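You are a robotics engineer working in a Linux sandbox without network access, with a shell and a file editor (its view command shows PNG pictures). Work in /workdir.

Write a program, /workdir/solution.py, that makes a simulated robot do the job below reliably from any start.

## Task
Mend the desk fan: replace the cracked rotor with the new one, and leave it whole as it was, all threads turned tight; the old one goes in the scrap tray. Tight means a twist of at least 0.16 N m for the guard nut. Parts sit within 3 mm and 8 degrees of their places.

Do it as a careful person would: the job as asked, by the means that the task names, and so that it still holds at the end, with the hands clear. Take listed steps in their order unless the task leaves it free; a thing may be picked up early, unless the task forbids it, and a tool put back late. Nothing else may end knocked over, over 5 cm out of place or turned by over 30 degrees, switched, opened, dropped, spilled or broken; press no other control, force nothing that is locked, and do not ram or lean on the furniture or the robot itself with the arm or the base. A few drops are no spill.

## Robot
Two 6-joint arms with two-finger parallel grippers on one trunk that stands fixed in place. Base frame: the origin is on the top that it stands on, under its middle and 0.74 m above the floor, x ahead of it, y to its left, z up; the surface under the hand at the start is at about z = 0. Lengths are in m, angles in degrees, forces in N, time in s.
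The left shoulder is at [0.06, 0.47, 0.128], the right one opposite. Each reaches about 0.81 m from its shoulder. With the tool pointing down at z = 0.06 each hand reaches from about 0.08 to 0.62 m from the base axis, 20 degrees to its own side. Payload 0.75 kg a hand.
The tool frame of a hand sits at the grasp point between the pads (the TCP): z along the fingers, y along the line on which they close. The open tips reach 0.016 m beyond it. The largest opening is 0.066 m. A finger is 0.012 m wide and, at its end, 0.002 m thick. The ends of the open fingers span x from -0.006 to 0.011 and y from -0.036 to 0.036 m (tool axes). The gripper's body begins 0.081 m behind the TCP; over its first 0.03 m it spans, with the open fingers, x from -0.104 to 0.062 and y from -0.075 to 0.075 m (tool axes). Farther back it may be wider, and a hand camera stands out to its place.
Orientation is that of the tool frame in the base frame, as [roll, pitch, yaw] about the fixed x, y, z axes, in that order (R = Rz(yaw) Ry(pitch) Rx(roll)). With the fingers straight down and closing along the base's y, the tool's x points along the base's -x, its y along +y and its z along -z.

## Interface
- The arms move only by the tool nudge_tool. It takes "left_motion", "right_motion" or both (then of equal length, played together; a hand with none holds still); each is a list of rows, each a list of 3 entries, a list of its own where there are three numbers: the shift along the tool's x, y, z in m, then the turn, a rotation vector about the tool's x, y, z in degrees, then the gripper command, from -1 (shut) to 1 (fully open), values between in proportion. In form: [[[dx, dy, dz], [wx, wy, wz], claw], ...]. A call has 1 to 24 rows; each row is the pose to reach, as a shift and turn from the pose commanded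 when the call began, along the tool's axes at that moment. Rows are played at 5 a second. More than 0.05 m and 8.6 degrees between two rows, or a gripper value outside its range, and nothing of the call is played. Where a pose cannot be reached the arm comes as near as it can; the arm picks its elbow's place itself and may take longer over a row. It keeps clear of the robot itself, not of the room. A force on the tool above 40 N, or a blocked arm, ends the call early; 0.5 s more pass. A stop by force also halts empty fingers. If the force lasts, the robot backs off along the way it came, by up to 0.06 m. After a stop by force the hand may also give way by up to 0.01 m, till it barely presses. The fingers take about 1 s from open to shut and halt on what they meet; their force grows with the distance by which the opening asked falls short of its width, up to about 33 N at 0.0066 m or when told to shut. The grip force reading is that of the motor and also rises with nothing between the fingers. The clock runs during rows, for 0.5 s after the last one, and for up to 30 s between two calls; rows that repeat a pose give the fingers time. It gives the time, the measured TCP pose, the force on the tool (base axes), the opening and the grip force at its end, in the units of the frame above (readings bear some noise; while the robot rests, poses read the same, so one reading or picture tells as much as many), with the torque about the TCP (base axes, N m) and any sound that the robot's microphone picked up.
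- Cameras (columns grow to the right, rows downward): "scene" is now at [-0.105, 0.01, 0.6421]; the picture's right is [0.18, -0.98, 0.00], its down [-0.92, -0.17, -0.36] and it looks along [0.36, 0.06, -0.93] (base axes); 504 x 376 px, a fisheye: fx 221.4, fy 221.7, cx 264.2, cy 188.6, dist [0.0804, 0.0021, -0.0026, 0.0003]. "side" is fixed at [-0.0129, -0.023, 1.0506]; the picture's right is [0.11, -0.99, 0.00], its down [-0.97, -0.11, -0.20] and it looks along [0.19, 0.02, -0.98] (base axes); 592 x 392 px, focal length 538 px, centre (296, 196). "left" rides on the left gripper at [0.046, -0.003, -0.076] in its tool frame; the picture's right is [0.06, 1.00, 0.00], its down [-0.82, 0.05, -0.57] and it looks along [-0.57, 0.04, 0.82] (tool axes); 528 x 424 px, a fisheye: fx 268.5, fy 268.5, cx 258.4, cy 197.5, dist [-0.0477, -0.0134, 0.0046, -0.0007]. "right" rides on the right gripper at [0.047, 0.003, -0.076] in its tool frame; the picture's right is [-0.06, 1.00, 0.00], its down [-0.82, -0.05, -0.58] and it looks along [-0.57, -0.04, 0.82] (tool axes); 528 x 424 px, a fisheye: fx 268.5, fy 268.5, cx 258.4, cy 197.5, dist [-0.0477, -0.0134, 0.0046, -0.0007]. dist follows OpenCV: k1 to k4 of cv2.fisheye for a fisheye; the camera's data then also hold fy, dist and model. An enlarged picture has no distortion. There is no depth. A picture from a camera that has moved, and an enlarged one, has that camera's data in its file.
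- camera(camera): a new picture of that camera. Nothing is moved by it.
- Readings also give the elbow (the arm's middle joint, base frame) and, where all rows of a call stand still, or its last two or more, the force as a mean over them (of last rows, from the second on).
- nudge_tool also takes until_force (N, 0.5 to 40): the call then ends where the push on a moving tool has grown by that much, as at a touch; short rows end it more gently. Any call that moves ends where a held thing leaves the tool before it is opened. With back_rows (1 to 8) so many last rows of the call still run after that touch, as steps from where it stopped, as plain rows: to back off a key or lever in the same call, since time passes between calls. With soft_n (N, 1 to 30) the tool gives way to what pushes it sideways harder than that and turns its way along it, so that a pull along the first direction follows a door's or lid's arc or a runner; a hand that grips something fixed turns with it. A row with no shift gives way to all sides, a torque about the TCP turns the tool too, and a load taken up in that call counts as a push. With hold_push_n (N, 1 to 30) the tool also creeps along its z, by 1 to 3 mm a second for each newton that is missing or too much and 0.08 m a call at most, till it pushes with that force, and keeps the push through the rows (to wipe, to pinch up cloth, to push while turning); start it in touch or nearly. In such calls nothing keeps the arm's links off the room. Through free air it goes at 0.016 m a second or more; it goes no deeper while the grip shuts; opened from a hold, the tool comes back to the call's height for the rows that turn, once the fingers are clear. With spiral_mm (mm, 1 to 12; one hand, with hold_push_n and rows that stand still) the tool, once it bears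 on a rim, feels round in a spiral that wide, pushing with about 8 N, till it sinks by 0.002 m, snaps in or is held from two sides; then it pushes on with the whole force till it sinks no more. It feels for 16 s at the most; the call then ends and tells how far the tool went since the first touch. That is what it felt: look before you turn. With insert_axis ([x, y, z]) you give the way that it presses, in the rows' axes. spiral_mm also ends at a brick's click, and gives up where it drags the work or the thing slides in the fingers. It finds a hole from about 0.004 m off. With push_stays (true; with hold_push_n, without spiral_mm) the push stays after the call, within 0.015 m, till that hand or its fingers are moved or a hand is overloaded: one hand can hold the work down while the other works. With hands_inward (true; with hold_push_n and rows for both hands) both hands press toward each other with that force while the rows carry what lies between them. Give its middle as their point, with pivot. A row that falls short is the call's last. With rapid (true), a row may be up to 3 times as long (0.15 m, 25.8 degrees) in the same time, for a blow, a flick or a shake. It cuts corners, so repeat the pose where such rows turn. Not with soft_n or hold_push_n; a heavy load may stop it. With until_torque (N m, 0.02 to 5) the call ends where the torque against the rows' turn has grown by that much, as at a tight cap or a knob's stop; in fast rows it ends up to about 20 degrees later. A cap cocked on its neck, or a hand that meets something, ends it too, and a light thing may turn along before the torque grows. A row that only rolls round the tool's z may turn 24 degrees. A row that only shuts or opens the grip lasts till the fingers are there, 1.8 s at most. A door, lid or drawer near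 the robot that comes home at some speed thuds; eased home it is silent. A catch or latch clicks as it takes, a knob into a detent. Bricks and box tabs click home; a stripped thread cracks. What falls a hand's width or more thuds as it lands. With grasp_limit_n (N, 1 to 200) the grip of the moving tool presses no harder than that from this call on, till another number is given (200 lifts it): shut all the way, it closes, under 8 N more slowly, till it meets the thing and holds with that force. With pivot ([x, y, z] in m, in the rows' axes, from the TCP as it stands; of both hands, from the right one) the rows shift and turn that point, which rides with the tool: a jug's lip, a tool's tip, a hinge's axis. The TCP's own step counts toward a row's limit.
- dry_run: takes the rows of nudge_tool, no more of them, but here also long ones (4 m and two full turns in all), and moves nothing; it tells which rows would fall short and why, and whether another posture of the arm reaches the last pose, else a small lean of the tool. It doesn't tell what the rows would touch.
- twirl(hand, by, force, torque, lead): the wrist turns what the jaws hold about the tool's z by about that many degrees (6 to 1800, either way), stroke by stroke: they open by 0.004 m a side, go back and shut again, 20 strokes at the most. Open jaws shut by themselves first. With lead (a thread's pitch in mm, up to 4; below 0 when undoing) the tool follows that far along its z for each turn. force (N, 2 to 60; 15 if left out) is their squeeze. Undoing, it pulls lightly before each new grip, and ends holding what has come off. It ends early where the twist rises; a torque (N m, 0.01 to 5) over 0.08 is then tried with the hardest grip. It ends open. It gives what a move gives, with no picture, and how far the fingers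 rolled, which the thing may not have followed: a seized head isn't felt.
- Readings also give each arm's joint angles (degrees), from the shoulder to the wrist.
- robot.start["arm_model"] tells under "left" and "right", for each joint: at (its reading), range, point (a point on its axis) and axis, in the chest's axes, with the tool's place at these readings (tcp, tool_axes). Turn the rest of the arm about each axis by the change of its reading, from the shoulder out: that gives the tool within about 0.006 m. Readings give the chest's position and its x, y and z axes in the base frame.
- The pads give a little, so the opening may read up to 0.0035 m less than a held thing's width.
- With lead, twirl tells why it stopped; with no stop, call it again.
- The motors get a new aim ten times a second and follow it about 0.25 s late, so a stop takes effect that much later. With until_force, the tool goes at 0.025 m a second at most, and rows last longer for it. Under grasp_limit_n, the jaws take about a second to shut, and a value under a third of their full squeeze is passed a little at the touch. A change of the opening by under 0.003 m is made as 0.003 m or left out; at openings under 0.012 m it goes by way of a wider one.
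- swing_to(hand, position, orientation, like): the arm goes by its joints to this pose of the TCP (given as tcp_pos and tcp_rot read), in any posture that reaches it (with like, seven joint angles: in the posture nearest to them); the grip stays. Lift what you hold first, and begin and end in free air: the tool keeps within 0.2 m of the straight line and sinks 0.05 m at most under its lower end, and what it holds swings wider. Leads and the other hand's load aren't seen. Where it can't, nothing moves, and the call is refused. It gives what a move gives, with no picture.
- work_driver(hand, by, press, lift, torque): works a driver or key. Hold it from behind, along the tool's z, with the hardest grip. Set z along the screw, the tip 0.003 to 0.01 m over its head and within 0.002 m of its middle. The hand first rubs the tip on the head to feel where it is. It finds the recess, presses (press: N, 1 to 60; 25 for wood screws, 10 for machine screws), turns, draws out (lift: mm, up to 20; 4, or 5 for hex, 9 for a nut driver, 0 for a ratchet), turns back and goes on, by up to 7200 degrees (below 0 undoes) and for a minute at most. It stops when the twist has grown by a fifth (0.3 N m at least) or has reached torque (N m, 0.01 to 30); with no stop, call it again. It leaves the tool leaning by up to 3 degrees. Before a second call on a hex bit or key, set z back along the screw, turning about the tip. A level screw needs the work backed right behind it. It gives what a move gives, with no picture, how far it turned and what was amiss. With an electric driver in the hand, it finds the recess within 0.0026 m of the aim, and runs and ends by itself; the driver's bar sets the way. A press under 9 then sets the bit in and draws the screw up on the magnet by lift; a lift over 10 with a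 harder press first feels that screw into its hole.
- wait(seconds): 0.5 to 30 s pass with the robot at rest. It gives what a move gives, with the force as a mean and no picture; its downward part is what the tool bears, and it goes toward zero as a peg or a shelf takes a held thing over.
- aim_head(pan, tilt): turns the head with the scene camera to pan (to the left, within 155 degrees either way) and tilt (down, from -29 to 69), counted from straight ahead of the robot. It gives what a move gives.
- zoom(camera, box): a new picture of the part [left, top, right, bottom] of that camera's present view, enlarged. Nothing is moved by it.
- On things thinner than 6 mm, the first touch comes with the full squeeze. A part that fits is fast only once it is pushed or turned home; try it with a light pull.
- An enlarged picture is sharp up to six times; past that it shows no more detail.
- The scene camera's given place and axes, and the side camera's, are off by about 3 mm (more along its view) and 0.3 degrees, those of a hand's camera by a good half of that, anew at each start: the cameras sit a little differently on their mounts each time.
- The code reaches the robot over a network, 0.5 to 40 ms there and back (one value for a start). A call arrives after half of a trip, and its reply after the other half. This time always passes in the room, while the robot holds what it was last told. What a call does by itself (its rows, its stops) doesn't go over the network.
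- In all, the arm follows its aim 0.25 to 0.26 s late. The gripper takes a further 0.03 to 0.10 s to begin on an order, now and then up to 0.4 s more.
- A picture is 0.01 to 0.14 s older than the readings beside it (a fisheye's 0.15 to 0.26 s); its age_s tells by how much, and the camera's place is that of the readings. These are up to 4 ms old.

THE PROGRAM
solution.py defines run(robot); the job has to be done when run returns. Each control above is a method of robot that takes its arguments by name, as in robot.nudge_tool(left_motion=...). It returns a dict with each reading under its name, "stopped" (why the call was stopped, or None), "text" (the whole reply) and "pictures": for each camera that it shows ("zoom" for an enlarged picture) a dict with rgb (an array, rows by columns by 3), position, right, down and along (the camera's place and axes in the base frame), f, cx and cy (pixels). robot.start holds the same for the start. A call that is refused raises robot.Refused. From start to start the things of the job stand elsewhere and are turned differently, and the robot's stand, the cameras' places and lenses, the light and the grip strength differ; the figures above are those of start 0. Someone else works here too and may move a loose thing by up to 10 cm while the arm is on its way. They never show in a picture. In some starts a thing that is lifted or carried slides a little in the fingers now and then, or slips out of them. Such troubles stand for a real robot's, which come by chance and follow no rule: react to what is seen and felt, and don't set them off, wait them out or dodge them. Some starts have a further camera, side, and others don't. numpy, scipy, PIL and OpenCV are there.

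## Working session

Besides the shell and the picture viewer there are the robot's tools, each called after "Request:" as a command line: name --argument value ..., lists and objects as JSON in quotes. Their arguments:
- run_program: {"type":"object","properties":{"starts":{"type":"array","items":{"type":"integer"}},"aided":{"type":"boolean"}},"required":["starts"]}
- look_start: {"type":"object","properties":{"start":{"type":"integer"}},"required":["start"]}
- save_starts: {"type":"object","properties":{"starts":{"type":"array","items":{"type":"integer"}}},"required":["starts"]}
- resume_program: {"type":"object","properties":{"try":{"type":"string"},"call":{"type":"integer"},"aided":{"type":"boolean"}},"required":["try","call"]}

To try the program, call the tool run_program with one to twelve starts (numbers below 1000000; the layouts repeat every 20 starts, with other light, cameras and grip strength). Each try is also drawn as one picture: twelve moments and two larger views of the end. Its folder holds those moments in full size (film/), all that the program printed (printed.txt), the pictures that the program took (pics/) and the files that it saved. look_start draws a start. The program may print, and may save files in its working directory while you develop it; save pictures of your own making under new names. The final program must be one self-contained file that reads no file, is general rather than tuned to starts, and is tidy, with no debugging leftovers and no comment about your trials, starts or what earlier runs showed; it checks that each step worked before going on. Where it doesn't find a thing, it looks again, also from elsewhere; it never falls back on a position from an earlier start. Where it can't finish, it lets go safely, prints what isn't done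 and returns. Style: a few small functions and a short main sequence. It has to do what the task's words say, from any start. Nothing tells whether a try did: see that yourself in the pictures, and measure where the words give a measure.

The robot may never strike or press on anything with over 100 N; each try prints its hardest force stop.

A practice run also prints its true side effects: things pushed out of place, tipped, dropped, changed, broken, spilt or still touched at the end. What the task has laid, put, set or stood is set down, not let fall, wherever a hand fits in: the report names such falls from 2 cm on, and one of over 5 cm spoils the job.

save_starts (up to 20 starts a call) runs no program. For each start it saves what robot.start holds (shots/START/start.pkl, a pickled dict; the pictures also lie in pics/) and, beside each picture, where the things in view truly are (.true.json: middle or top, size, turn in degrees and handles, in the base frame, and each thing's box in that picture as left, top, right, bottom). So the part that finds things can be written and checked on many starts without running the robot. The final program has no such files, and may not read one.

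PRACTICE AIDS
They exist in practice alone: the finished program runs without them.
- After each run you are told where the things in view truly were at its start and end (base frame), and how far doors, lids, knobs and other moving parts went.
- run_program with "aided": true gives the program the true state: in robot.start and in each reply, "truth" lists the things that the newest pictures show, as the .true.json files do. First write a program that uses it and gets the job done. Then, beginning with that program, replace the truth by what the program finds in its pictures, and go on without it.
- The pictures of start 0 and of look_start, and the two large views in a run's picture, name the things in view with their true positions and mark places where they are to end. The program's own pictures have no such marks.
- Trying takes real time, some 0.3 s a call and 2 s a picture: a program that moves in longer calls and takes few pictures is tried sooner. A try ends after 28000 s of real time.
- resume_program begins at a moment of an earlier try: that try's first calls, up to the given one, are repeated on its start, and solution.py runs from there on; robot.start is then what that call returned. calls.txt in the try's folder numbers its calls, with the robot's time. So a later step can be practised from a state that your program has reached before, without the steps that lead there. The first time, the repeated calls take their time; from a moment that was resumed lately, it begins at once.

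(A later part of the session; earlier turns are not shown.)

```bash
cd /workdir; cat dev/vis.py; cat dev/arm.py
```

```text
import cv2
import numpy as np
from scipy.spatial.transform import Rotation

UP = np.array([0.0, 0.0, 1.0])
MAT = np.array([105.0, 165.0, 160.0])

def turn(vector):
    return Rotation.from_rotvec(vector, degrees=True).as_matrix()

def pose(position=(0, 0, 0), rotation=np.eye(3)):
    T = np.eye(4)
    T[:3, :3], T[:3, 3] = rotation, position
    return T

def apply(T, points):
    return np.asarray(points) @ T[..., :3, :3].swapaxes(-1, -2) + T[..., :3, 3]

inv = np.linalg.inv

class View:
    def __init__(self, picture, tool=None, opening=0.0, gain=None):
        self.p, self.tool, self.opening = picture, tool, opening
        self.eye = np.array(picture['position'])
        self.axes = np.array([picture['right'], picture['down'], picture['along']])
        self.focal = np.array([picture['f'], picture.get('fy', picture['f'])])
        self.centre = np.array([picture['cx'], picture['cy']])
        self.k = picture['dist'] if picture.get('model') == 'fisheye' else None
        rgb = picture['rgb'].astype(np.float32)
        if gain is None:
            r, g, b = rgb.transpose(2, 0, 1)
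            mat = (g > 1.2 * r) & (g > 50) & (b < 1.13 * g) & (b > 0.75 * g)
            gain = MAT / np.median(rgb[mat], 0) if mat.sum() > 500 else np.ones(3)
        self.gain = gain
        self.rgb = (rgb * gain).astype(np.float32)

    def bend(self, t):
        k = self.k
        return t * (1 + t**2 * (k[0] + t**2 * (k[1] + t**2 * (k[2] + t**2 * k[3]))))

    def pixels(self, points):
        q = (np.asarray(points) - self.eye) @ self.axes.T
        if self.k is None:
            return self.centre + self.focal * q[..., :2] / q[..., 2:]
        r = np.linalg.norm(q[..., :2], axis=-1, keepdims=True) + 1e-12
        return self.centre + self.focal * q[..., :2] / r * self.bend(np.arctan2(r, q[..., 2:]))

    def rays(self, pixels):
        q = (np.asarray(pixels, float) - self.centre) / self.focal
        d = np.linalg.norm(q, axis=-1, keepdims=True) + 1e-12
        t = np.arctan(d)
        if self.k is not None:
            t = d.copy()
            for _ in range(12):
                t = np.clip(t + 0.8 * (d - self.bend(t)), 0, 1.5)
        return np.concatenate([q / d * np.sin(t), np.cos(t)], -1) @ self.axes

    def on_level(self, pixels, z):
        d = self.rays(pixels)
        return self.eye + d * (z - self.eye[2]) / d[..., 2:]

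    def sample(self, pixels):
        uv = np.asarray(pixels, np.float32).reshape(-1, pixels.shape[-2], 2)
        out = cv2.remap(self.rgb, uv[..., 0], uv[..., 1], cv2.INTER_LINEAR, borderMode=cv2.BORDER_REPLICATE)
        return out.reshape(pixels.shape[:-1] + (3,))

    def shows(self, points, margin=0.002):
        uv = self.pixels(points)
        size = np.array(self.rgb.shape[1::-1])
        ok = np.all((uv > 4) & (uv < size - 5), -1)
        if self.tool is None:
            return ok
        if self.k is not None:
            ok &= np.linalg.norm(uv - self.centre, axis=-1) < 0.93 * self.focal[0]
        eye = apply(inv(self.tool), self.eye)
        d = apply(inv(self.tool), points) - eye
        slope = d / np.maximum(-d[..., :1], 1e-6)
        front, back = eye + slope * (eye[0] - 0.006), eye + slope * (eye[0] + 0.009)
        out = np.abs(front[..., 1]) - self.opening / 2
        outline = np.maximum(0.024 - 0.8 * np.maximum(out, 0), -0.005)
        finger = (np.abs(back[..., 1]) > self.opening / 2 - margin) & (front[..., 2] < outline)
        return ok & ~finger & (front[..., 2] > -0.062)

def edge_table(points, tangents, outward, colour):
    return np.hstack([points, *(np.broadcast_to(c, points.shape) for c in (tangents, outward, colour))])

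def circle(radius, z, colour, centre=(0, 0), count=72, inward=False):
    a = (np.arange(count) + 0.5) * 2 * np.pi / count
    n = np.stack([np.cos(a), np.sin(a), 0 * a], 1)
    return edge_table(n * radius + [*centre, z], np.cross(UP, n), -n if inward else n, colour)

def line(a, b, outward, colour, count=8):
    a, b = np.array(a, float), np.array(b, float)
    return edge_table(a + np.outer((np.arange(count) + 0.5) / count, b - a), (b - a) / np.linalg.norm(b - a), outward, colour)

def facing(edges, eye):
    return np.sum(edges[:, 6:9] * (eye - edges[:, :3]), 1) > 0

def outline(edges, thickness, eye, bevel=0.0):
    edges, near = edges.copy(), facing(edges, eye)
    edges[:, 2] -= np.where(near, thickness - bevel, bevel)
    side = np.cross(edges[:, 3:6], eye - edges[:, :3])
    side *= np.sign(np.sum(side * edges[:, 6:9], 1, keepdims=True)) / np.linalg.norm(side, axis=1, keepdims=True)
    edges[:, :3] += bevel * (side - edges[:, 6:9])
    return edges

def cylinder(radius, low, high, colour, eye, centre=(0, 0), count=40, bevel=0.0):
    parts = [outline(circle(radius, high, colour, centre, count), high - low, eye, bevel)]
    d = eye[:2] - centre
    if np.linalg.norm(d) > 2 * radius:
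        for a in np.arctan2(d[1], d[0]) + np.array([-1, 1]) * np.arccos(radius / np.linalg.norm(d)):
            n = np.array([np.cos(a), np.sin(a), 0])
            parts.append(line(n * radius + [*centre, low], n * radius + [*centre, high], n, colour, 3))
    return np.vstack(parts)

def ears(top, colour):
    return np.vstack([line((0.1025 * s, -0.01, top), (0.1025 * s, 0.01, top), (s, 0, 0), colour, 6) for s in (-1, 1)] + [
        line((0.082 * s, 0.012 * t, top), (0.1 * s, 0.012 * t, top), (0, t, 0), colour, 6) for s in (-1, 1) for t in (-1, 1)])

def image_edges(view, T, edges):
    p = apply(T, edges[:, :3])
    uv = view.pixels(p)
    along = view.pixels(apply(T, edges[:, :3] + 1e-4 * edges[:, 3:6])) - uv
    out = view.pixels(apply(T, edges[:, :3] + 1e-4 * edges[:, 6:9])) - uv
    n = along[:, ::-1] * [1, -1] / (np.linalg.norm(along, axis=1, keepdims=True) + 1e-12)
    return uv, n * np.sign(np.sum(n * out, 1, keepdims=True))

def find_edges(view, uv, n, colours, reach):
    steps = np.arange(-reach - 1.5, reach + 1.6, 0.5)
    at = uv[:, None] + n[:, None] * steps[:, None]
    side = (n[:, ::-1] * [1, -1])[:, None]
    profile = sum(view.sample(at + s * side) for s in (-1, 0, 1)) / 3
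    f = np.einsum('ijk,ik->ij', profile, colours)
    drop, steps = f[:, :-4] - f[:, 4:], steps[2:-2]
    peak = (drop[:, 1:-1] >= drop[:, :-2]) & (drop[:, 1:-1] > drop[:, 2:])
    best = 1 + np.argmax(np.minimum(drop[:, 1:-1], 1.5) * peak * (1 - 0.4 * (steps[1:-1] / reach)**2), 1)
    rows = np.arange(len(uv))
    a, b, c = (drop[rows, best + i] for i in (-1, 0, 1))
    shift = steps[best] + 0.25 * (a - c) / np.minimum(a - 2 * b + c, -1e-6)
    return shift, np.where(peak[rows, best - 1], b, 0)

def moved(T, x):
    return pose(T[:3, 3] + x[:3], turn(x[3:]) @ T[:3, :3])

def offset(T, base):
    return np.r_[T[:3, 3] - base[:3, 3], Rotation.from_matrix(T[:3, :3] @ base[:3, :3].T).as_rotvec(degrees=True)]

def visible_edges(view, T, model):
    edges = model(apply(inv(T), view.eye))
    return edges[view.shows(apply(T, edges[:, :3]))]

def refine(view, T, model, spread, prior=None, reaches=(6, 4, 3, 2, 2), debug=None):
    prior = T if prior is None else prior
    steps = np.diag([1e-4] * 3 + [0.05] * 3)
    for reach in reaches:
        edges = visible_edges(view, T, model)
        if len(edges) < 8:
            return T, 0.0
        uv, n = image_edges(view, T, edges)
        shift, strength = find_edges(view, uv, n, edges[:, 9:], reach)
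        J = np.stack([np.sum((view.pixels(apply(moved(T, s), edges[:, :3])) - uv) * n, 1) / s.sum() for s in steps], 1)
        x, soft = np.zeros(6), 1 / np.asarray(spread)**2
        for scale in np.geomspace(reach, max(0.5, reach / 4), 6):
            w = np.clip(2 * strength - 0.3, 0, 1) / (1 + ((shift - J @ x) / scale)**2)**2
            x = np.linalg.solve(J.T * w @ J + np.diag(soft), J.T * w @ shift - soft * offset(T, prior))
        T = moved(T, x)
    miss = shift - J @ x
    if debug is not None: debug.update(edges=edges, uv=uv, n=n, shift=shift, miss=miss, strength=strength, w=w, sd=np.sqrt(np.diag(inv(J.T * w @ J + np.diag(soft)))))
    return T, float(np.mean((np.abs(miss) < 1.0) & (strength > 0.25)))

def search(view, T, model, span, step, keep=4):
    edges = visible_edges(view, T, model)
    if len(edges) < 8:
        return [T]
    edges = edges[::max(1, len(edges) // 120)]
    grid = np.stack(np.meshgrid(*[np.arange(-s, s + 1e-9, d) for s, d in zip(span, step)]), -1).reshape(-1, 3)
    _, n = image_edges(view, T, edges)
    uv = view.pixels(apply(T, edges[:, :3]) + grid[:, None])
    score = np.clip(np.einsum('ijk,jk->ij', view.sample(uv - 2.5 * n) - view.sample(uv + 2.5 * n), edges[:, 9:]), -0.5, 1).mean(1)
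    found = []
    for _ in range(keep):
        best = grid[np.argmax(score)]
        found.append(pose(T[:3, 3] + best, T[:3, :3]))
        score[np.all(np.abs(grid - best) < 1.5 * np.array(step), 1)] = -1
    return found

def hand_down(yaw, lean=0.0):
    return turn([0, 0, yaw]) @ turn([0, 180 + lean, 0])

def camera_pose(picture):
    axes = np.array([picture['right'], picture['down'], picture['along']]).T
    return pose(picture['position'], Rotation.from_matrix(axes).as_matrix())

BAND = np.array([0.1, 0.8, 0.3, 0.15, 0.25, 0.15])
LEAST = np.array([0.025, 0.04, 0.03, 0.06, 0.05, 0.3])
GAIN = 0.85
LOG = []; V = 0
class Hand:
    def __init__(self, robot, side):
        self.robot, self.side, self.claw = robot, side, 1.0
        self.take(robot.start)
        self.aim = self.at
        self.model = robot.start['arm_model'][side]
        self.mount = inv(camera_pose(robot.start['pictures'][side])) @ self.at
        self.shoulder = np.array(robot.start['arm_model'][side]['point'][1]) + robot.start['chest position']

    def take(self, reply):
        self.reply = reply
        self.at = pose(reply[self.side + '_tcp_pos'], Rotation.from_euler('xyz', reply[self.side + '_tcp_rot'], degrees=True).as_matrix())
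        self.joints = reply[self.side + '_joint angles']
        self.opening = reply[self.side + '_opening']
        self.force = np.array(reply[self.side + '_force'])
        return reply

    def play(self, poses, **options):
        for i in range(0, len(poses), 24):
            steps = [inv(self.aim) @ T for T in poses[i:i + 24]]
            rows = [[S[:3, 3].tolist(), Rotation.from_matrix(S[:3, :3]).as_rotvec(degrees=True).tolist(), self.claw] for S in steps]
            self.take(self.robot.nudge_tool(**{self.side + '_motion': rows}, **options))
            self.aim = poses[i:i + 24][-1]
            if self.reply['stopped']:
                print('STOP', self.side, self.reply['stopped'])
                self.aim = self.at
            AIMS[self.side, self.reply['time_s']] = self.aim, self.claw; save_aims()
            if self.reply['stopped']:
                return False
        return True

    def go(self, T, step=0.035, hold=0, **options):
        x = offset(T, self.aim)
        count = int(max(1, np.ceil(np.linalg.norm(x[:3]) / step), np.ceil(np.linalg.norm(x[3:]) / 8)))
        return self.play([moved(self.aim, x * i / count) for i in range(1, count + 1)] + [T] * hold, **options)

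    def jacobian(self):
        m, T, axes, points = self.model, np.eye(4), [], []
        for i in (0, 1, 3, 4, 5, 6):
            axes.append(T[:3, :3] @ m['axis'][i])
            points.append(apply(T, m['point'][i]))
            R = turn(axes[-1] * (self.joints[i] - m['at'][i]))
            T = pose(points[-1] - R @ points[-1], R) @ T
        return np.vstack([np.radians(np.cross(axes, apply(T, m['tcp']) - np.array(points))).T, np.array(axes).T])

    def step(self, T, rows=2, **options):
        J = self.jacobian()
        x = offset(T, self.at)
        W = np.diag([1 / 0.0003] * 3 + [1 / 0.6] * 3)
        dq = np.linalg.solve(J, x)
        for free in ([0, 2, 4, 5], [0, 2, 3, 4, 5]):
            part = np.linalg.lstsq(W @ J[:, free], W @ x, rcond=None)[0]
            if np.linalg.norm(W @ (J[:, free] @ part - x)) < 1.3:
                dq = np.zeros(6)
                dq[free] = part
                break
        dq[np.abs(dq) < LEAST] = 0
        way = np.sign(dq)
        lag = np.linalg.solve(J, offset(self.aim, self.at))
        lead = np.where(way == 0, np.clip(lag, -0.6 * BAND, 0.6 * BAND), way * np.maximum(BAND, np.minimum(way * lag, 3 * BAND)) + dq * GAIN)
        x = offset(moved(self.at, J @ lead), self.aim)
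        rows = max(rows, int(np.linalg.norm(x[:3]) / 0.004) + 1)
        q0 = self.at
        ok = self.play([moved(self.aim, x * i / rows) for i in range(1, rows + 1)] + [moved(self.aim, x)], **options)
        LOG.append((dq, lag, lead, np.linalg.solve(J, offset(self.at, q0)), np.linalg.solve(J, offset(self.aim, self.at))))
        return ok

    def settle(self, T, within=0.001, tries=6):
        errs = []
        for i in range(tries):
            x = offset(T, self.at)
            errs.append(round(np.linalg.norm(x[:3]) * 1000, 1))
            if np.linalg.norm(x[:3]) < within and np.linalg.norm(x[3:]) < 1.0:
                break
            self.step(T)
        if V: print('  settle', np.array(errs), (offset(T, self.at) * [1000, 1000, 1000, 1, 1, 1]).round(1))

    def roll(self, degrees, advance=0.0, rate=20, **options):
        count = int(np.ceil(abs(degrees) / rate))
        return self.play([self.aim @ pose([0, 0, advance * i / count], turn([0, 0, degrees * i / count])) for i in range(1, count + 1)], **options)

    def grip(self, opening, **options):
        self.claw = float(np.clip(opening / 0.033 - 1, -1, 1))
        return self.play([self.aim] * 2, **options)

    def look(self):
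        self.seen = self.robot.camera(camera=self.side)
        picture = self.seen['pictures'][self.side]
        self.at = camera_pose(picture) @ self.mount
        return View(picture, self.at, self.opening)

    def zoom(self, view, point, half):
        u, v = np.clip(view.pixels(np.array(point)), half, np.array(view.rgb.shape[1::-1]) - half)
        reply = self.robot.zoom(camera=self.side, box=[int(u - half), int(v - half), int(u + half), int(v + half)])
        return View(reply['pictures']['zoom'], self.at, self.opening, view.gain)

def truth(r, name):
    return [t for t in r['truth'] if t['name'] == name and 'centre' in t]
def tell(h, tag):
    r = h.reply; s = h.side
    extra = [l for l in r['text'].split('\n') if not l.startswith(('left_', 'right_', 'chest', 'head', 'time_s', 'left joints', 'right joints'))]
    print(tag, r['time_s'], r[s+'_tcp_pos'], r[s+'_tcp_rot'], 'F', r[s+'_force'], 'T', r[s+'_wrist_torque'], 'open', r[s+'_opening'], r[s+'_finger_force'], 'j', r[s+'_joint angles'], extra)
def show(r, *names):
    for n in names:
        print('   truth', n, [(t['centre'], t['yaw'], t['tilt']) for t in truth(r, n)])
np.set_printoptions(precision=4, suppress=True, linewidth=200)

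AIMS = {}
def save_aims():
    import pickle
    pickle.dump(AIMS, open('aims.pkl', 'wb'))
def resumed(robot, start, run=None, sync=False):
    import pickle, glob
    s = pickle.load(open(f'/workdir/shots/{start}/start.pkl', 'rb'))
    now = robot.start
    robot.start = s
    hands = Hand(robot, 'left'), Hand(robot, 'right')
    r = robot.wait(seconds=0.5)
    for h in hands:
        h.take(r); h.aim = h.at
        h.claw = -1.0 if r[h.side + '_finger_force'] > 8 else h.opening / .033 - 1
        if run:
            log = pickle.load(open(glob.glob(f'/workdir/runs/{run}*/**/aims.pkl', recursive=True)[0], 'rb'))
            past = [k for k in log if k[0] == h.side and k[1] < r['time_s'] - .45]
            if past: h.aim, h.claw = log[max(past)]
        if sync:
            h.take(robot.swing_to(hand=h.side, position=r[h.side + '_tcp_pos'], orientation=r[h.side + '_tcp_rot'], like=h.joints))
        AIMS[h.side, 0] = h.aim, h.claw
    return hands
def heading(H, p):
    d = np.asarray(p)[:2] - H.shoulder[:2]
    return np.degrees(np.arctan2(d[1], d[0]))
def over(H, T, p, lean=0):
    P = apply(T, p)
    yaw = heading(H, P) - np.degrees(np.arctan2(T[1, 0], T[0, 0]))
    return T @ pose(p, hand_down(yaw, lean))
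def up(T, z): return moved(T, np.r_[0, 0, z, 0, 0, 0])
```

```bash
cd /workdir; cat dev/models.py; cat dev/both.py; cat dev/e1.py; cat dev/off.py; cat dev/pics.sh dev/last.sh
```

```text
GREY = np.array([1, 0, -1]) / 30
YELLOW = np.array([1, 0, -1]) / 80
def nut_edges(eye, centre=(0, 0)):
    return cylinder(0.0127, 0.0053, 0.0147, YELLOW, eye, centre)
def guard_edges(eye, nuts=(-1, 1)):
    rim = cylinder(0.075, -0.004, 0, GREY, eye, count=120)
    inner = circle(0.070, 0, GREY, count=100, inward=True)
    inner[facing(inner, eye), 2] = -0.004
    return np.vstack([rim[np.abs(rim[:, 1]) > 0.016], inner] + [nut_edges(eye, (0.09 * s, 0)) for s in nuts])
def locate(view, guess, model, span=(0.026, 0.026, 0.012), step=(0.002, 0.002, 0.006), spread=(0.02,) * 3 + (5,) * 3):
    fits = [refine(view, T, model, spread, guess, (8, 6, 4, 3, 2, 2)) for T in search(view, guess, model, span, step)]
    T, q = max(fits, key=lambda f: f[1])
    print('  locate', round(q, 2), (offset(T, guess) * [1000, 1000, 1000, 1, 1, 1]).round(1))
    return T

BLUE = np.array([0, -1, 1]) / 35
BRIGHT = np.array([0.3, 0.3, 0.4]) / 50
def housing_edges(eye):
    rim = circle(0.0753, -0.004, BLUE, count=120)
    near = facing(rim, eye)
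    rim[near, 9:] = BRIGHT
    inner = circle(0.0716, -0.004, BRIGHT, count=100, inward=True)
    inner = inner[facing(inner, eye)]
    return np.vstack([rim[np.abs(rim[:, 1]) > 0.016], inner, outline(ears(-0.004, BLUE), 0.008, eye, 0.0015)])

PALE = np.array([1, 0, 0]) / 70
BLADE = np.array([(20, -27.6, 0.6), (34, -28.7, 0.6), (48, -27, 0.7), (61.5, -21.4, 0.9), (64.4, 12, 6),
                  (64.3, 43, 10.1), (57.3, 73.3, 13.8), (45, 62.5, 13.3), (33, 54.4, 13.3), (20, 48.2, 13)])
def blade_edges():
    parts = []
    for knots, t in ((BLADE[:4], np.linspace(0.2, 0.85, 9)), (BLADE[3:7], np.linspace(0.15, 0.97, 22)), (BLADE[6:], np.linspace(0.05, 0.75, 9))):
        r, a, z = np.polynomial.polynomial.polyval([t, t + 0.001], np.polyfit(np.linspace(0, 1, 4), knots, 3)[::-1])
        for b in np.radians([a, a + 120, a + 240]):
            p, q = np.stack([r * np.cos(b), r * np.sin(b), z], -1) / 1000
            d = (q - p) / np.linalg.norm(q - p, axis=1, keepdims=True)
            parts.append(edge_table(p, d, np.cross(d, UP), PALE))
    return np.vstack(parts)
BLADES = blade_edges()
def rotor_edges(eye):
    return BLADES

def behind(model, plate, radius):
    """The model without the edges that a disc at that pose (in the model's frame) hides."""
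    def edges(eye):
        e = model(eye)
        a, b = apply(inv(plate), eye), apply(inv(plate), e[:, :3])
        cross = a + (b - a) * a[2] / (a[2] - b[:, 2:])
        return e[(np.linalg.norm(cross, axis=1) > radius) | (b[:, 2] > 0.004)]
    return edges
def track(view, guess, model, span=0.006, yaws=(0,), spread=(0.01,) * 3 + (4,) * 3, tag='', debug=None):
    step = 0.011 * np.linalg.norm(guess[:3, 3] - view.eye)
    starts = [T for a in yaws for T in search(view, guess @ pose(rotation=turn([0, 0, a])), model, (span, span, min(span, .012)), (step, step, min(span, .012) / 2), 3 if len(yaws) == 1 else 1)]
    fits = [refine(view, T, model, spread, pose(guess[:3, 3], T[:3, :3]), (8, 6, 4, 3, 2, 2)) for T in starts]
    T, q = max(fits, key=lambda f: f[1])
    d = {} if debug is None else debug
    refine(view, T, model, spread, T, (2,), d)
    print('  track', tag, round(q, 2), len(d.get('uv', [])), (offset(T, guess) * K6).round(1), (d.get('sd', 0) * K6).round(1))
    return T
def both(L, R, TL, TR, n=3):
    rows = {}
    for h, T in ((L, TL), (R, TR)):
        x = offset(T, h.aim)
        S = [inv(h.aim) @ moved(h.aim, x * min(1, i / n)) for i in range(1, n + 1)]
        rows[h.side + '_motion'] = [[s[:3, 3].tolist(), Rotation.from_matrix(s[:3, :3]).as_rotvec(degrees=True).tolist(), h.claw] for s in S]
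    r = L.robot.nudge_tool(**rows)
    L.take(r); R.take(r); L.aim, R.aim = TL, TR
    if r['stopped'] or 'reach' in r['text']: print('STOP', r['stopped'], [l for l in r['text'].split('\n') if 'reach' in l])
    return r
K6 = np.array([1000, 1000, 1000, 1, 1, 1])
def run(robot):
    global V; V = 1
    L, R = resumed(robot, 1, sync=True)
    R.go(R.aim, hold=1)
    fan = pose([.307, -.003, .099], turn([0, 0, -109]))
    held = np.array([[-0.7471, -0.6645, 0.0178, -0.0029], [-0.6646, 0.7472, -0.0025, 0.0004], [-0.0117, -0.0137, -0.9998, 0.0315], [0, 0, 0, 1]])
    held[:3, :3] = Rotation.from_matrix(held[:3, :3]).as_matrix()
    def seat(z):
        T = over(R, fan, [0, 0, 0]) @ held
        yaw = Rotation.from_matrix((inv(fan) @ T)[:3, :3]).as_rotvec(degrees=True)[2]
        return fan @ pose([0, 0, z], turn([0, 0, yaw])) @ inv(held)
    def see():
        nonlocal fan, held
        v = R.look()
        part = track(v, R.at @ held, rotor_edges, .003, tag='held'); held = inv(R.at) @ part
        fan = track(v, fan, behind(housing_edges, inv(fan) @ part @ pose([0, 0, .008]), .066), tag='fan')
        print('rel', (offset(inv(fan) @ part, np.eye(4)) * K6).round(1), R.force, R.reply.get('sound'), [(t['centre'], t['tilt']) for t in truth(R.seen, 'new rotor') + truth(R.seen, 'desk fan')])
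    R.go(up(R.aim, .1)); R.go(seat(.035)); R.go(seat(.01))
    for z in (.004, -.011, -.011):
        R.settle(seat(z), .0005); see()
    for z in (-.016, -.021, -.026, -.031, -.035):
        R.step(seat(z)); see()
import sys; sys.path.insert(0,'dev')
for f in ('vis','arm','models','both'): exec(open(f'dev/{f}.py').read())
from util import load; from draw import *
import pickle, glob, re
def view(f, opening=.066):
    f=glob.glob(f)[0]; st=int(re.search(r'start(\d+)',f).group(1)); side='left' if 'left' in f else 'right'
    class Rb: start=pickle.load(open(f'shots/{st}/start.pkl','rb'))
    p=load(f); return View(p,camera_pose(p)@Hand(Rb,side).mount,opening)
cd /workdir; D=$(ls -d runs/* | tail -1); F=$(ls $D/pics/*.png | grep -v /000_ | tail -${3:-12}); python3 dev/mont.py /tmp/b.png ${1:-4} ${2:-.9} $F
cd /workdir; D=$(ls -d runs/* | tail -1); cat $D/printed.txt | cut -c1-${W:-600}; F=$(ls $D/pics/*.png | grep -v /000_); [ -n "$F" ] && python3 dev/mont.py /tmp/b.png ${1:-4} ${2:-.9} $F
```

```bash
cd /workdir; cat dev/e2.py; echo ------; cat dev/util.py dev/draw.py dev/mont.py dev/lay.py; python3 dev/lay.py; ls runs/023_start1 runs/023_start1/pics | head -50; cat runs/023_start1/printed.txt; tail -5 runs/023_start1/calls.txt
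```

```text
def run(robot):
    import pickle
    L, R = resumed(robot, 1, sync=True)
    fan = pose([.307, -.003, .099], turn([0, 0, -109]))
    R.go(up(R.aim, .1)); base = over(R, fan, [0, 0, .06]); R.go(base, hold=2)
    J = R.jacobian(); at0 = R.at; out = []
    for j, size, n in ((1, .25, 10), (2, .1, 10), (4, .15, 8), (0, .06, 8), (3, .15, 8)):
        c = np.zeros(6); seq = []
        for s in [1] * n + [-1] * (2 * n) + [1] * n:
            c[j] += s * size
            R.play([moved(base, J @ c)])
            q = np.linalg.solve(J, offset(R.at, base)); seq.append((c[j], q[j])); out.append((j, c.copy(), q))
        print(j, ' '.join(f'{a:.2f}:{b:.2f}' for a, b in seq))
    pickle.dump(out, open('hyst.pkl', 'wb'))
------
import json, numpy as np, cv2
from PIL import Image
def load(path):
    path = path.replace('.png','').replace('.json','')
    p = json.load(open(path+'.json'))
    for k in ('position','right','down','along','dist'):
        if k in p: p[k] = np.array(p[k])
    p['rgb'] = np.array(Image.open(path+'.png').convert('RGB'))
    return p
import numpy as np, cv2
from PIL import Image
def draw(view, dbg, scale=2, crop=None, text=''):
    im=np.clip(view.rgb,0,255).astype(np.uint8)
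    im=cv2.resize(im,None,fx=scale,fy=scale,interpolation=cv2.INTER_CUBIC)
    if 'uv' in dbg:
      for uv,n,s,m,st in zip(dbg['uv'],dbg['n'],dbg['shift'],dbg['miss'],dbg['strength']):
        q=((uv+n*(s-m)+.5)*scale-.5)
        cv2.circle(im,(int(round(q[0])),int(round(q[1]))),1,(0,255,0) if abs(m)<1 and st>.25 else (255,0,0),-1)
    if crop: im=im[crop[1]*scale:crop[3]*scale,crop[0]*scale:crop[2]*scale].copy()
    cv2.putText(im,text,(3,14),0,.5,(255,0,255),1)
    return im
def sheet(ims,cols,path):
    h=max(i.shape[0] for i in ims); w=max(i.shape[1] for i in ims)
    W=np.zeros((h*((len(ims)+cols-1)//cols),w*min(cols,len(ims)),3),np.uint8)
    for k,i in enumerate(ims): W[k//cols*h:k//cols*h+i.shape[0],k%cols*w:k%cols*w+i.shape[1]]=i
    Image.fromarray(W).save(path)
import sys
from PIL import Image, ImageDraw
def mont(files, out, cols=3, scale=1.0):
    ims=[Image.open(f).convert('RGB') for f in files]
    ims=[i.resize((int(i.width*scale),int(i.height*scale)),Image.LANCZOS) for i in ims]
    w=max(i.width for i in ims); h=max(i.height for i in ims)
    W=Image.new('RGB',(w*min(cols,len(ims)),h*((len(ims)+cols-1)//cols)))
    for k,(i,f) in enumerate(zip(ims,files)):
        ImageDraw.Draw(i).text((3,3),'/'.join(f.split('/')[-3:]).replace('/pics',''),fill=(255,0,255))
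        W.paste(i,(w*(k%cols),h*(k//cols)))
    W.save(out)
if __name__=='__main__':
    mont(sys.argv[4:],sys.argv[1],int(sys.argv[2]),float(sys.argv[3]))
import json,glob,numpy as np
for i in range(20):
    t=json.load(open(glob.glob(f'shots/{i}/pics/*scene.true.json')[0]))['things']
    g=lambda n:[x for x in t if x['name']==n and 'centre' in x]
    f=g('desk fan')[0]; l=g('leaflet')[0]; r=g('new rotor')[0]; tr=g('scrap tray')[0]
    a=np.radians(l['yaw']); n=np.array([-np.sin(a),np.cos(a)]); d=np.array(l['centre'][:2])-f['centre'][:2]
    c=np.array(f['centre'][:2])
    print(i,'fan',f['centre'][:2],f['yaw'],'dL %.2f dR %.2f'%(np.linalg.norm(c-[.06,.47]),np.linalg.norm(c-[.06,-.47])),'leaf',l['centre'][:2],l['yaw'],'n %.3f side %.3f'%(d@n,d@[np.cos(a),np.sin(a)]),'rotor',r['centre'][:2],'d %.2f sh %.2f'%(np.linalg.norm(c-r['centre'][:2]),np.linalg.norm(np.array([.06,-.47])-r['centre'][:2])),'tray',tr['centre'][:2],tr['yaw'],'d %.2f'%np.linalg.norm(c-tr['centre'][:2]))
0 fan [0.182, -0.021] -96.0 dL 0.51 dR 0.47 leaf [0.475, 0.102] -76.0 n 0.314 side -0.048 rotor [0.123, -0.294] d 0.28 sh 0.19 tray [0.172, 0.269] -82.0 d 0.29
1 fan [0.292, 0.001] -127.0 dL 0.52 dR 0.53 leaf [0.596, 0.017] -92.0 n 0.303 side -0.027 rotor [0.252, -0.238] d 0.24 sh 0.30 tray [0.26, 0.326] -105.0 d 0.33
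2 fan [0.278, -0.084] -112.0 dL 0.60 dR 0.44 leaf [0.529, -0.003] -91.0 n 0.250 side -0.085 rotor [0.443, -0.346] d 0.31 sh 0.40 tray [0.21, 0.25] -99.0 d 0.34
3 fan [0.201, -0.033] -74.0 dL 0.52 dR 0.46 leaf [0.51, 0.028] -97.0 n 0.299 side -0.098 rotor [0.147, -0.27] d 0.24 sh 0.22 tray [0.199, 0.239] -123.0 d 0.27
4 fan [0.343, -0.041] -76.0 dL 0.58 dR 0.51 leaf [0.587, -0.12] -93.0 n 0.248 side 0.066 rotor [0.203, -0.321] d 0.31 sh 0.21 tray [0.194, 0.219] -109.0 d 0.30
5 fan [0.368, -0.021] -95.0 dL 0.58 dR 0.54 leaf [0.606, -0.013] -94.0 n 0.237 side -0.025 rotor [0.352, -0.235] d 0.21 sh 0.37 tray [0.219, 0.24] -83.0 d 0.30
6 fan [0.274, -0.044] -140.0 dL 0.56 dR 0.48 leaf [0.553, 0.049] -87.0 n 0.283 side -0.078 rotor [0.306, -0.29] d 0.25 sh 0.30 tray [0.237, 0.246] -123.0 d 0.29
7 fan [0.301, -0.021] -90.0 dL 0.55 dR 0.51 leaf [0.511, -0.151] -88.0 n 0.205 side 0.137 rotor [0.3, -0.237] d 0.22 sh 0.33 tray [0.286, 0.254] -111.0 d 0.28
8 fan [0.206, 0.027] -97.0 dL 0.47 dR 0.52 leaf [0.524, -0.015] -96.0 n 0.321 side 0.009 rotor [0.168, -0.251] d 0.28 sh 0.24 tray [0.265, 0.325] -94.0 d 0.30
9 fan [0.308, -0.007] -62.0 dL 0.54 dR 0.53 leaf [0.586, 0.089] -96.0 n 0.266 side -0.125 rotor [0.284, -0.256] d 0.25 sh 0.31 tray [0.227, 0.279] -98.0 d 0.30
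10 fan [0.324, 0.072] -89.0 dL 0.48 dR 0.60 leaf [0.554, 0.089] -87.0 n 0.231 side -0.005 rotor [0.262, -0.215] d 0.29 sh 0.33 tray [0.272, 0.305] -85.0 d 0.24
11 fan [0.236, -0.013] -46.0 dL 0.51 dR 0.49 leaf [0.535, 0.104] -97.0 n 0.283 side -0.153 rotor [0.419, -0.299] d 0.34 sh 0.40 tray [0.163, 0.232] -88.0 d 0.26
12 fan [0.282, -0.047] -74.0 dL 0.56 dR 0.48 leaf [0.52, 0.004] -91.0 n 0.237 side -0.055 rotor [0.276, -0.275] d 0.23 sh 0.29 tray [0.193, 0.225] -80.0 d 0.29
13 fan [0.315, -0.054] -105.0 dL 0.58 dR 0.49 leaf [0.562, -0.047] -90.0 n 0.247 side -0.007 rotor [0.146, -0.257] d 0.26 sh 0.23 tray [0.29, 0.213] -99.0 d 0.27
14 fan [0.367, 0.022] -110.0 dL 0.54 dR 0.58 leaf [0.622, 0.042] -90.0 n 0.255 side -0.020 rotor [0.346, -0.275] d 0.30 sh 0.35 tray [0.347, 0.262] -91.0 d 0.24
15 fan [0.303, -0.092] -102.0 dL 0.61 dR 0.45 leaf [0.572, -0.091] -82.0 n 0.267 side 0.036 rotor [0.198, -0.312] d 0.24 sh 0.21 tray [0.211, 0.193] -122.0 d 0.30
16 fan [0.345, 0.054] -59.0 dL 0.50 dR 0.60 leaf [0.614, 0.083] -87.0 n 0.270 side -0.015 rotor [0.367, -0.19] d 0.24 sh 0.42 tray [0.32, 0.318] -80.0 d 0.27
17 fan [0.318, -0.048] -87.0 dL 0.58 dR 0.49 leaf [0.563, -0.071] -88.0 n 0.244 side 0.032 rotor [0.217, -0.305] d 0.28 sh 0.23 tray [0.162, 0.221] -120.0 d 0.31
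18 fan [0.28, -0.03] -104.0 dL 0.55 dR 0.49 leaf [0.546, -0.013] -87.0 n 0.267 side -0.003 rotor [0.323, -0.251] d 0.23 sh 0.34 tray [0.148, 0.232] -117.0 d 0.29
19 fan [0.203, -0.065] -51.0 dL 0.55 dR 0.43 leaf [0.6, -0.002] -90.0 n 0.397 side -0.063 rotor [0.396, -0.297] d 0.30 sh 0.38 tray [0.279, 0.252] -107.0 d 0.33
runs/023_start1:
aims.pkl
calls.txt
film
film.png
pics
printed.txt
solution.py

runs/023_start1/pics:
336_right.json
336_right.png
351_right.json
351_right.png
358_right.json
358_right.png
365_right.json
365_right.png
368_right.json
368_right.png
370_right.json
370_right.png
372_right.json
372_right.png
374_right.json
374_right.png
376_right.json
376_right.png
  settle [ 5.9 11.5  7.6  6.2  7.2  4.1] [ 0.6  0.2  0.7  0.6 -0.6 -0.1]
  track held 0.98 88 [-0.1  0.   0.1  0.  -0.1  0.1] [0.1 0.1 0.2 0.2 0.4 0.1]
  track fan 0.89 61 [-1.8 -0.3 -0.1 -0.   0.6  3.4] [0.7 0.5 0.5 0.6 1.2 0.4]
rel [  0.    1.2   3.5  -0.5  -0.6 126.3] [-10.8 -20.4  -6.6] None [([0.307, -0.008, 0.116], 1), ([0.308, -0.006, 0.053], 0)]
  settle [14.6  1.6  2.9  3.   0.7  0.6] [ 1.1  1.   7.4  1.1 -0.5  0. ]
  track held 1.0 88 [ 0.  -0.   0.1 -0.1 -0.  -0.1] [0.1 0.1 0.2 0.2 0.4 0.1]
  track fan 0.99 119 [ 0.7 -0.5 -0.5  0.6  0.3  0.1] [0.4 0.3 0.1 0.3 0.4 0.3]
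rel [  1.8  -0.7 -17.8  -1.9  -1.4 126.1] [ 5.5 11.6  4.5] None [([0.305, -0.009, 0.094], 2), ([0.308, -0.006, 0.053], 0)]
  settle [ 6.9 11.4  5.6  4.9  4.4  0.4] [ 0.1  1.7  7.1  1.1 -0.6  0. ]
  track held 1.0 88 [ 0.1  0.   0.   0.1  0.1 -0. ] [0.1 0.1 0.2 0.2 0.4 0.1]
  track fan 0.99 115 [-0.4 -0.  -0.1  0.1 -0.   0. ] [0.4 0.3 0.1 0.3 0.4 0.3]
rel [  2.3   1.2 -18.4  -1.8  -0.3 125.9] [ 7.4 10.8  5. ] None [([0.307, -0.011, 0.093], 1), ([0.308, -0.006, 0.053], 0)]
  track held 1.0 88 [-0. -0.  0. -0. -0. -0.] [0.1 0.1 0.2 0.2 0.3 0.1]
  track fan 0.99 114 [ 0.2 -0.   0.1 -0.  -0.1 -0. ] [0.4 0.3 0.1 0.3 0.4 0.3]
rel [  1.   -0.2 -20.9  -0.8  -0.1 125.9] [ 6.7 12.6  2.9] None [([0.306, -0.009, 0.091], 1), ([0.308, -0.006, 0.053], 0)]
  track held 1.0 88 [ 0.   0.  -0.   0.1  0.   0. ] [0.1 0.1 0.2 0.2 0.3 0.1]
  track fan 0.99 111 [ 0.2 -0.1 -0.   0.  -0.1 -0. ] [0.4 0.3 0.1 0.3 0.4 0.3]
rel [ -0.4  -0.2 -23.7  -0.4   0.  126. ] [2.3 0.3 3.7] None [([0.306, -0.008, 0.088], 0), ([0.308, -0.006, 0.053], 0)]
  track held 1.0 88 [ 0.   0.   0.  -0.   0.1 -0. ] [0.1 0.1 0.2 0.2 0.3 0.1]
  track fan 0.99 109 [ 0.1  0.2 -0.4  0.   0.1  0. ] [0.4 0.3 0.1 0.3 0.4 0.3]
rel [  0.2  -0.2 -26.2  -0.7  -0.1 126. ] [2.6 3.1 5.7] None [([0.306, -0.008, 0.085], 0), ([0.308, -0.006, 0.053], 0)]
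  track held 1.0 88 [ 0.  0. -0.  0.  0. -0.] [0.1 0.1 0.2 0.2 0.4 0.1]
  track fan 0.99 107 [-0.1 -0.2  0.4  0.  -0.  -0. ] [0.4 0.3 0.1 0.3 0.4 0.3]
rel [  0.2  -0.1 -31.3  -0.7   0.  125.9] [1.2 2.8 5.3] None [([0.306, -0.008, 0.08], 0), ([0.308, -0.006, 0.053], 0)]
  track held 1.0 88 [-0.   0.  -0.   0.1 -0.2 -0. ] [0.1 0.1 0.2 0.2 0.3 0.1]
  track fan 0.99 106 [-0.2 -0.1  0.1  0.  -0.  -0. ] [0.4 0.3 0.1 0.3 0.4 0.3]
rel [ -0.2  -0.  -32.9  -0.2   0.1 125.9] [0.8 2.2 9.3] None [([0.306, -0.008, 0.079], 0), ([0.308, -0.006, 0.053], 0)]
321 417.2 s camera
322 418.5 s nudge_tool
323 418.5 s camera
324 419.9 s nudge_tool
325 420.0 s camera
```

View /workdir/start0/pics/000_scene.png

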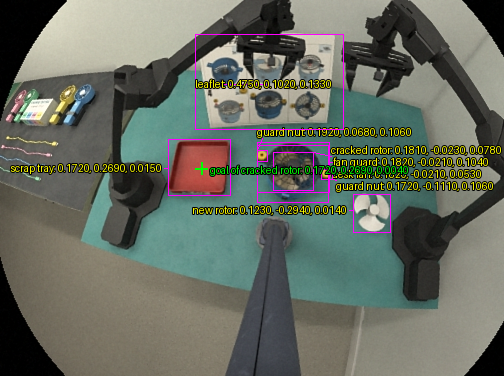

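View /workdir/start0/pics/000_side.png

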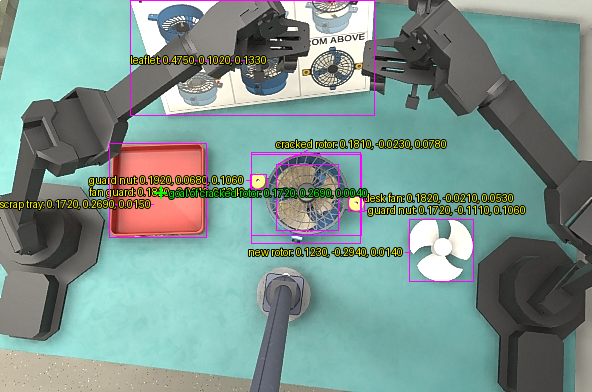

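```bash
cd /workdir; ls runs/002_start0/pics runs/003_start1/pics runs/004_start1/pics | head -80; cat dev/t1.py
```

```text
runs/002_start0/pics:
000_left.json
000_left.png
000_right.json
000_right.png
000_scene.json
000_scene.png
000_side.json
000_side.png
004_scene.json
004_scene.png
005_zoom.json
005_zoom.png
006_zoom.json
006_zoom.png
007_zoom.json
007_zoom.png
009_right.json
009_right.png
011_right.json
011_right.png
014_right.json
014_right.png
016_right.json
016_right.png
021_right.json
021_right.png

runs/003_start1/pics:
000_left.json
000_left.png
000_right.json
000_right.png
000_scene.json
000_scene.png
000_side.json
000_side.png
005_right.json
005_right.png
006_zoom.json
006_zoom.png
009_right.json
009_right.png
010_zoom.json
010_zoom.png
012_right.json
012_right.png
014_right.json
014_right.png
017_right.json
017_right.png
018_zoom.json
018_zoom.png
020_right.json
020_right.png
022_right.json
022_right.png
023_zoom.json
023_zoom.png
058_right.json
058_right.png
061_right.json
061_right.png
063_right.json
063_right.png
065_right.json
065_right.png

runs/004_start1/pics:
000_left.json
000_left.png
000_right.json
000_right.png
000_scene.json
000_scene.png
000_side.json
000_side.png
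117_right.json
117_right.png
118_zoom.json
import sys; sys.path.insert(0,'dev')
from util import *; from vis import *; from draw import *
import pickle,time
np.set_printoptions(precision=4,suppress=True,linewidth=200)
def toolof(pic,start,side):
    s=pickle.load(open(f'shots/{start}/start.pkl','rb')); p=s['pictures'][side]
    cam=lambda p: pose(p['position'],np.array([p['right'],p['down'],p['along']]).T)
    return cam(pic)@inv(cam(p))@pose(s[side+'_tcp_pos'],Rotation.from_euler('xyz',s[side+'_tcp_rot'],degrees=True).as_matrix())
GREY=np.array([1,0,-1])/30; YEL=np.array([1,0,-1])/80
G=dict(ro=.075,ri=.070,zt=0,rn=.0128,rk=.018,zk=.0125)
def model(eye):
    parts=[cylinder(G['ro'],G['zt']-.004,G['zt'],GREY,eye,count=120), circle(G['ri'],G['zt'],GREY,count=100,inward=True)]
    parts[1]=parts[1][~facing(parts[1],eye)|True]
    parts[0]=parts[0][np.abs(parts[0][:,1])>.016]
    for x in (-.09,.09): parts.append(cylinder(G['rn'],0.0,.015,YEL,eye,(x,0)))
    return np.vstack(parts)
if __name__=='__main__':
  ims=[]
  for run,st,c,yaw,ns in (('002_start0',0,[.182,-.021,.099],-96,['009','011','014','016']),('003_start1',1,[.292,.001,.099],-127,['005','009','012','014','017','020','022','058'])):
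    for n in ns:
        pic=load(f'runs/{run}/pics/{n}_right'); v=View(pic,toolof(pic,st,'right'),.066)
        T0=pose(c,turn([0,0,yaw])); t=time.time(); res=[]
        for T in search(v,T0,model,(.026,.026,.012),(.002,.002,.006)):
            d={}; T,q=refine(v,T,model,[.02]*3+[5]*3,T0,(8,6,4,3,2,2),d); res.append((q,T,d))
        q,T,d=max(res,key=lambda r:r[0])
        Tt=T0@inv(T)@v.tool
        print(n,round(q,2),'tool err',offset(Tt,v.tool).round(4),'sd',d['sd'].round(4),'rms',np.sqrt(np.average(d['miss']**2,weights=d['w'])).round(2),round(time.time()-t,2))
        ims.append(draw(v,d,2,(80,0,440,300),n))
  sheet(ims[::2],3,'/tmp/a.png')
```

View /workdir/runs/023_start1/pics/376_right.png

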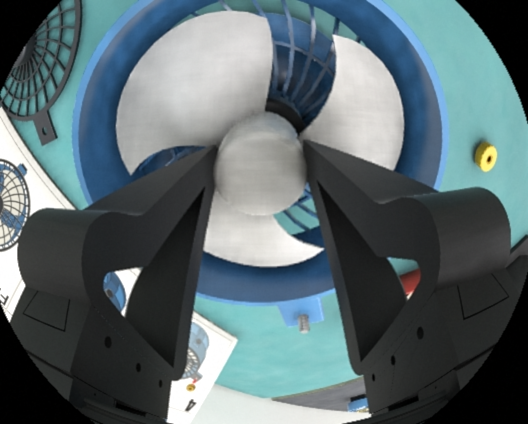

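```bash
cd /workdir; python3 dev/mont.py /tmp/b.png 2 1.3 runs/002_start0/pics/005_zoom.png runs/002_start0/pics/006_zoom.png runs/002_start0/pics/007_zoom.png runs/002_start0/pics/004_scene.png
```

```text
(no output)
```

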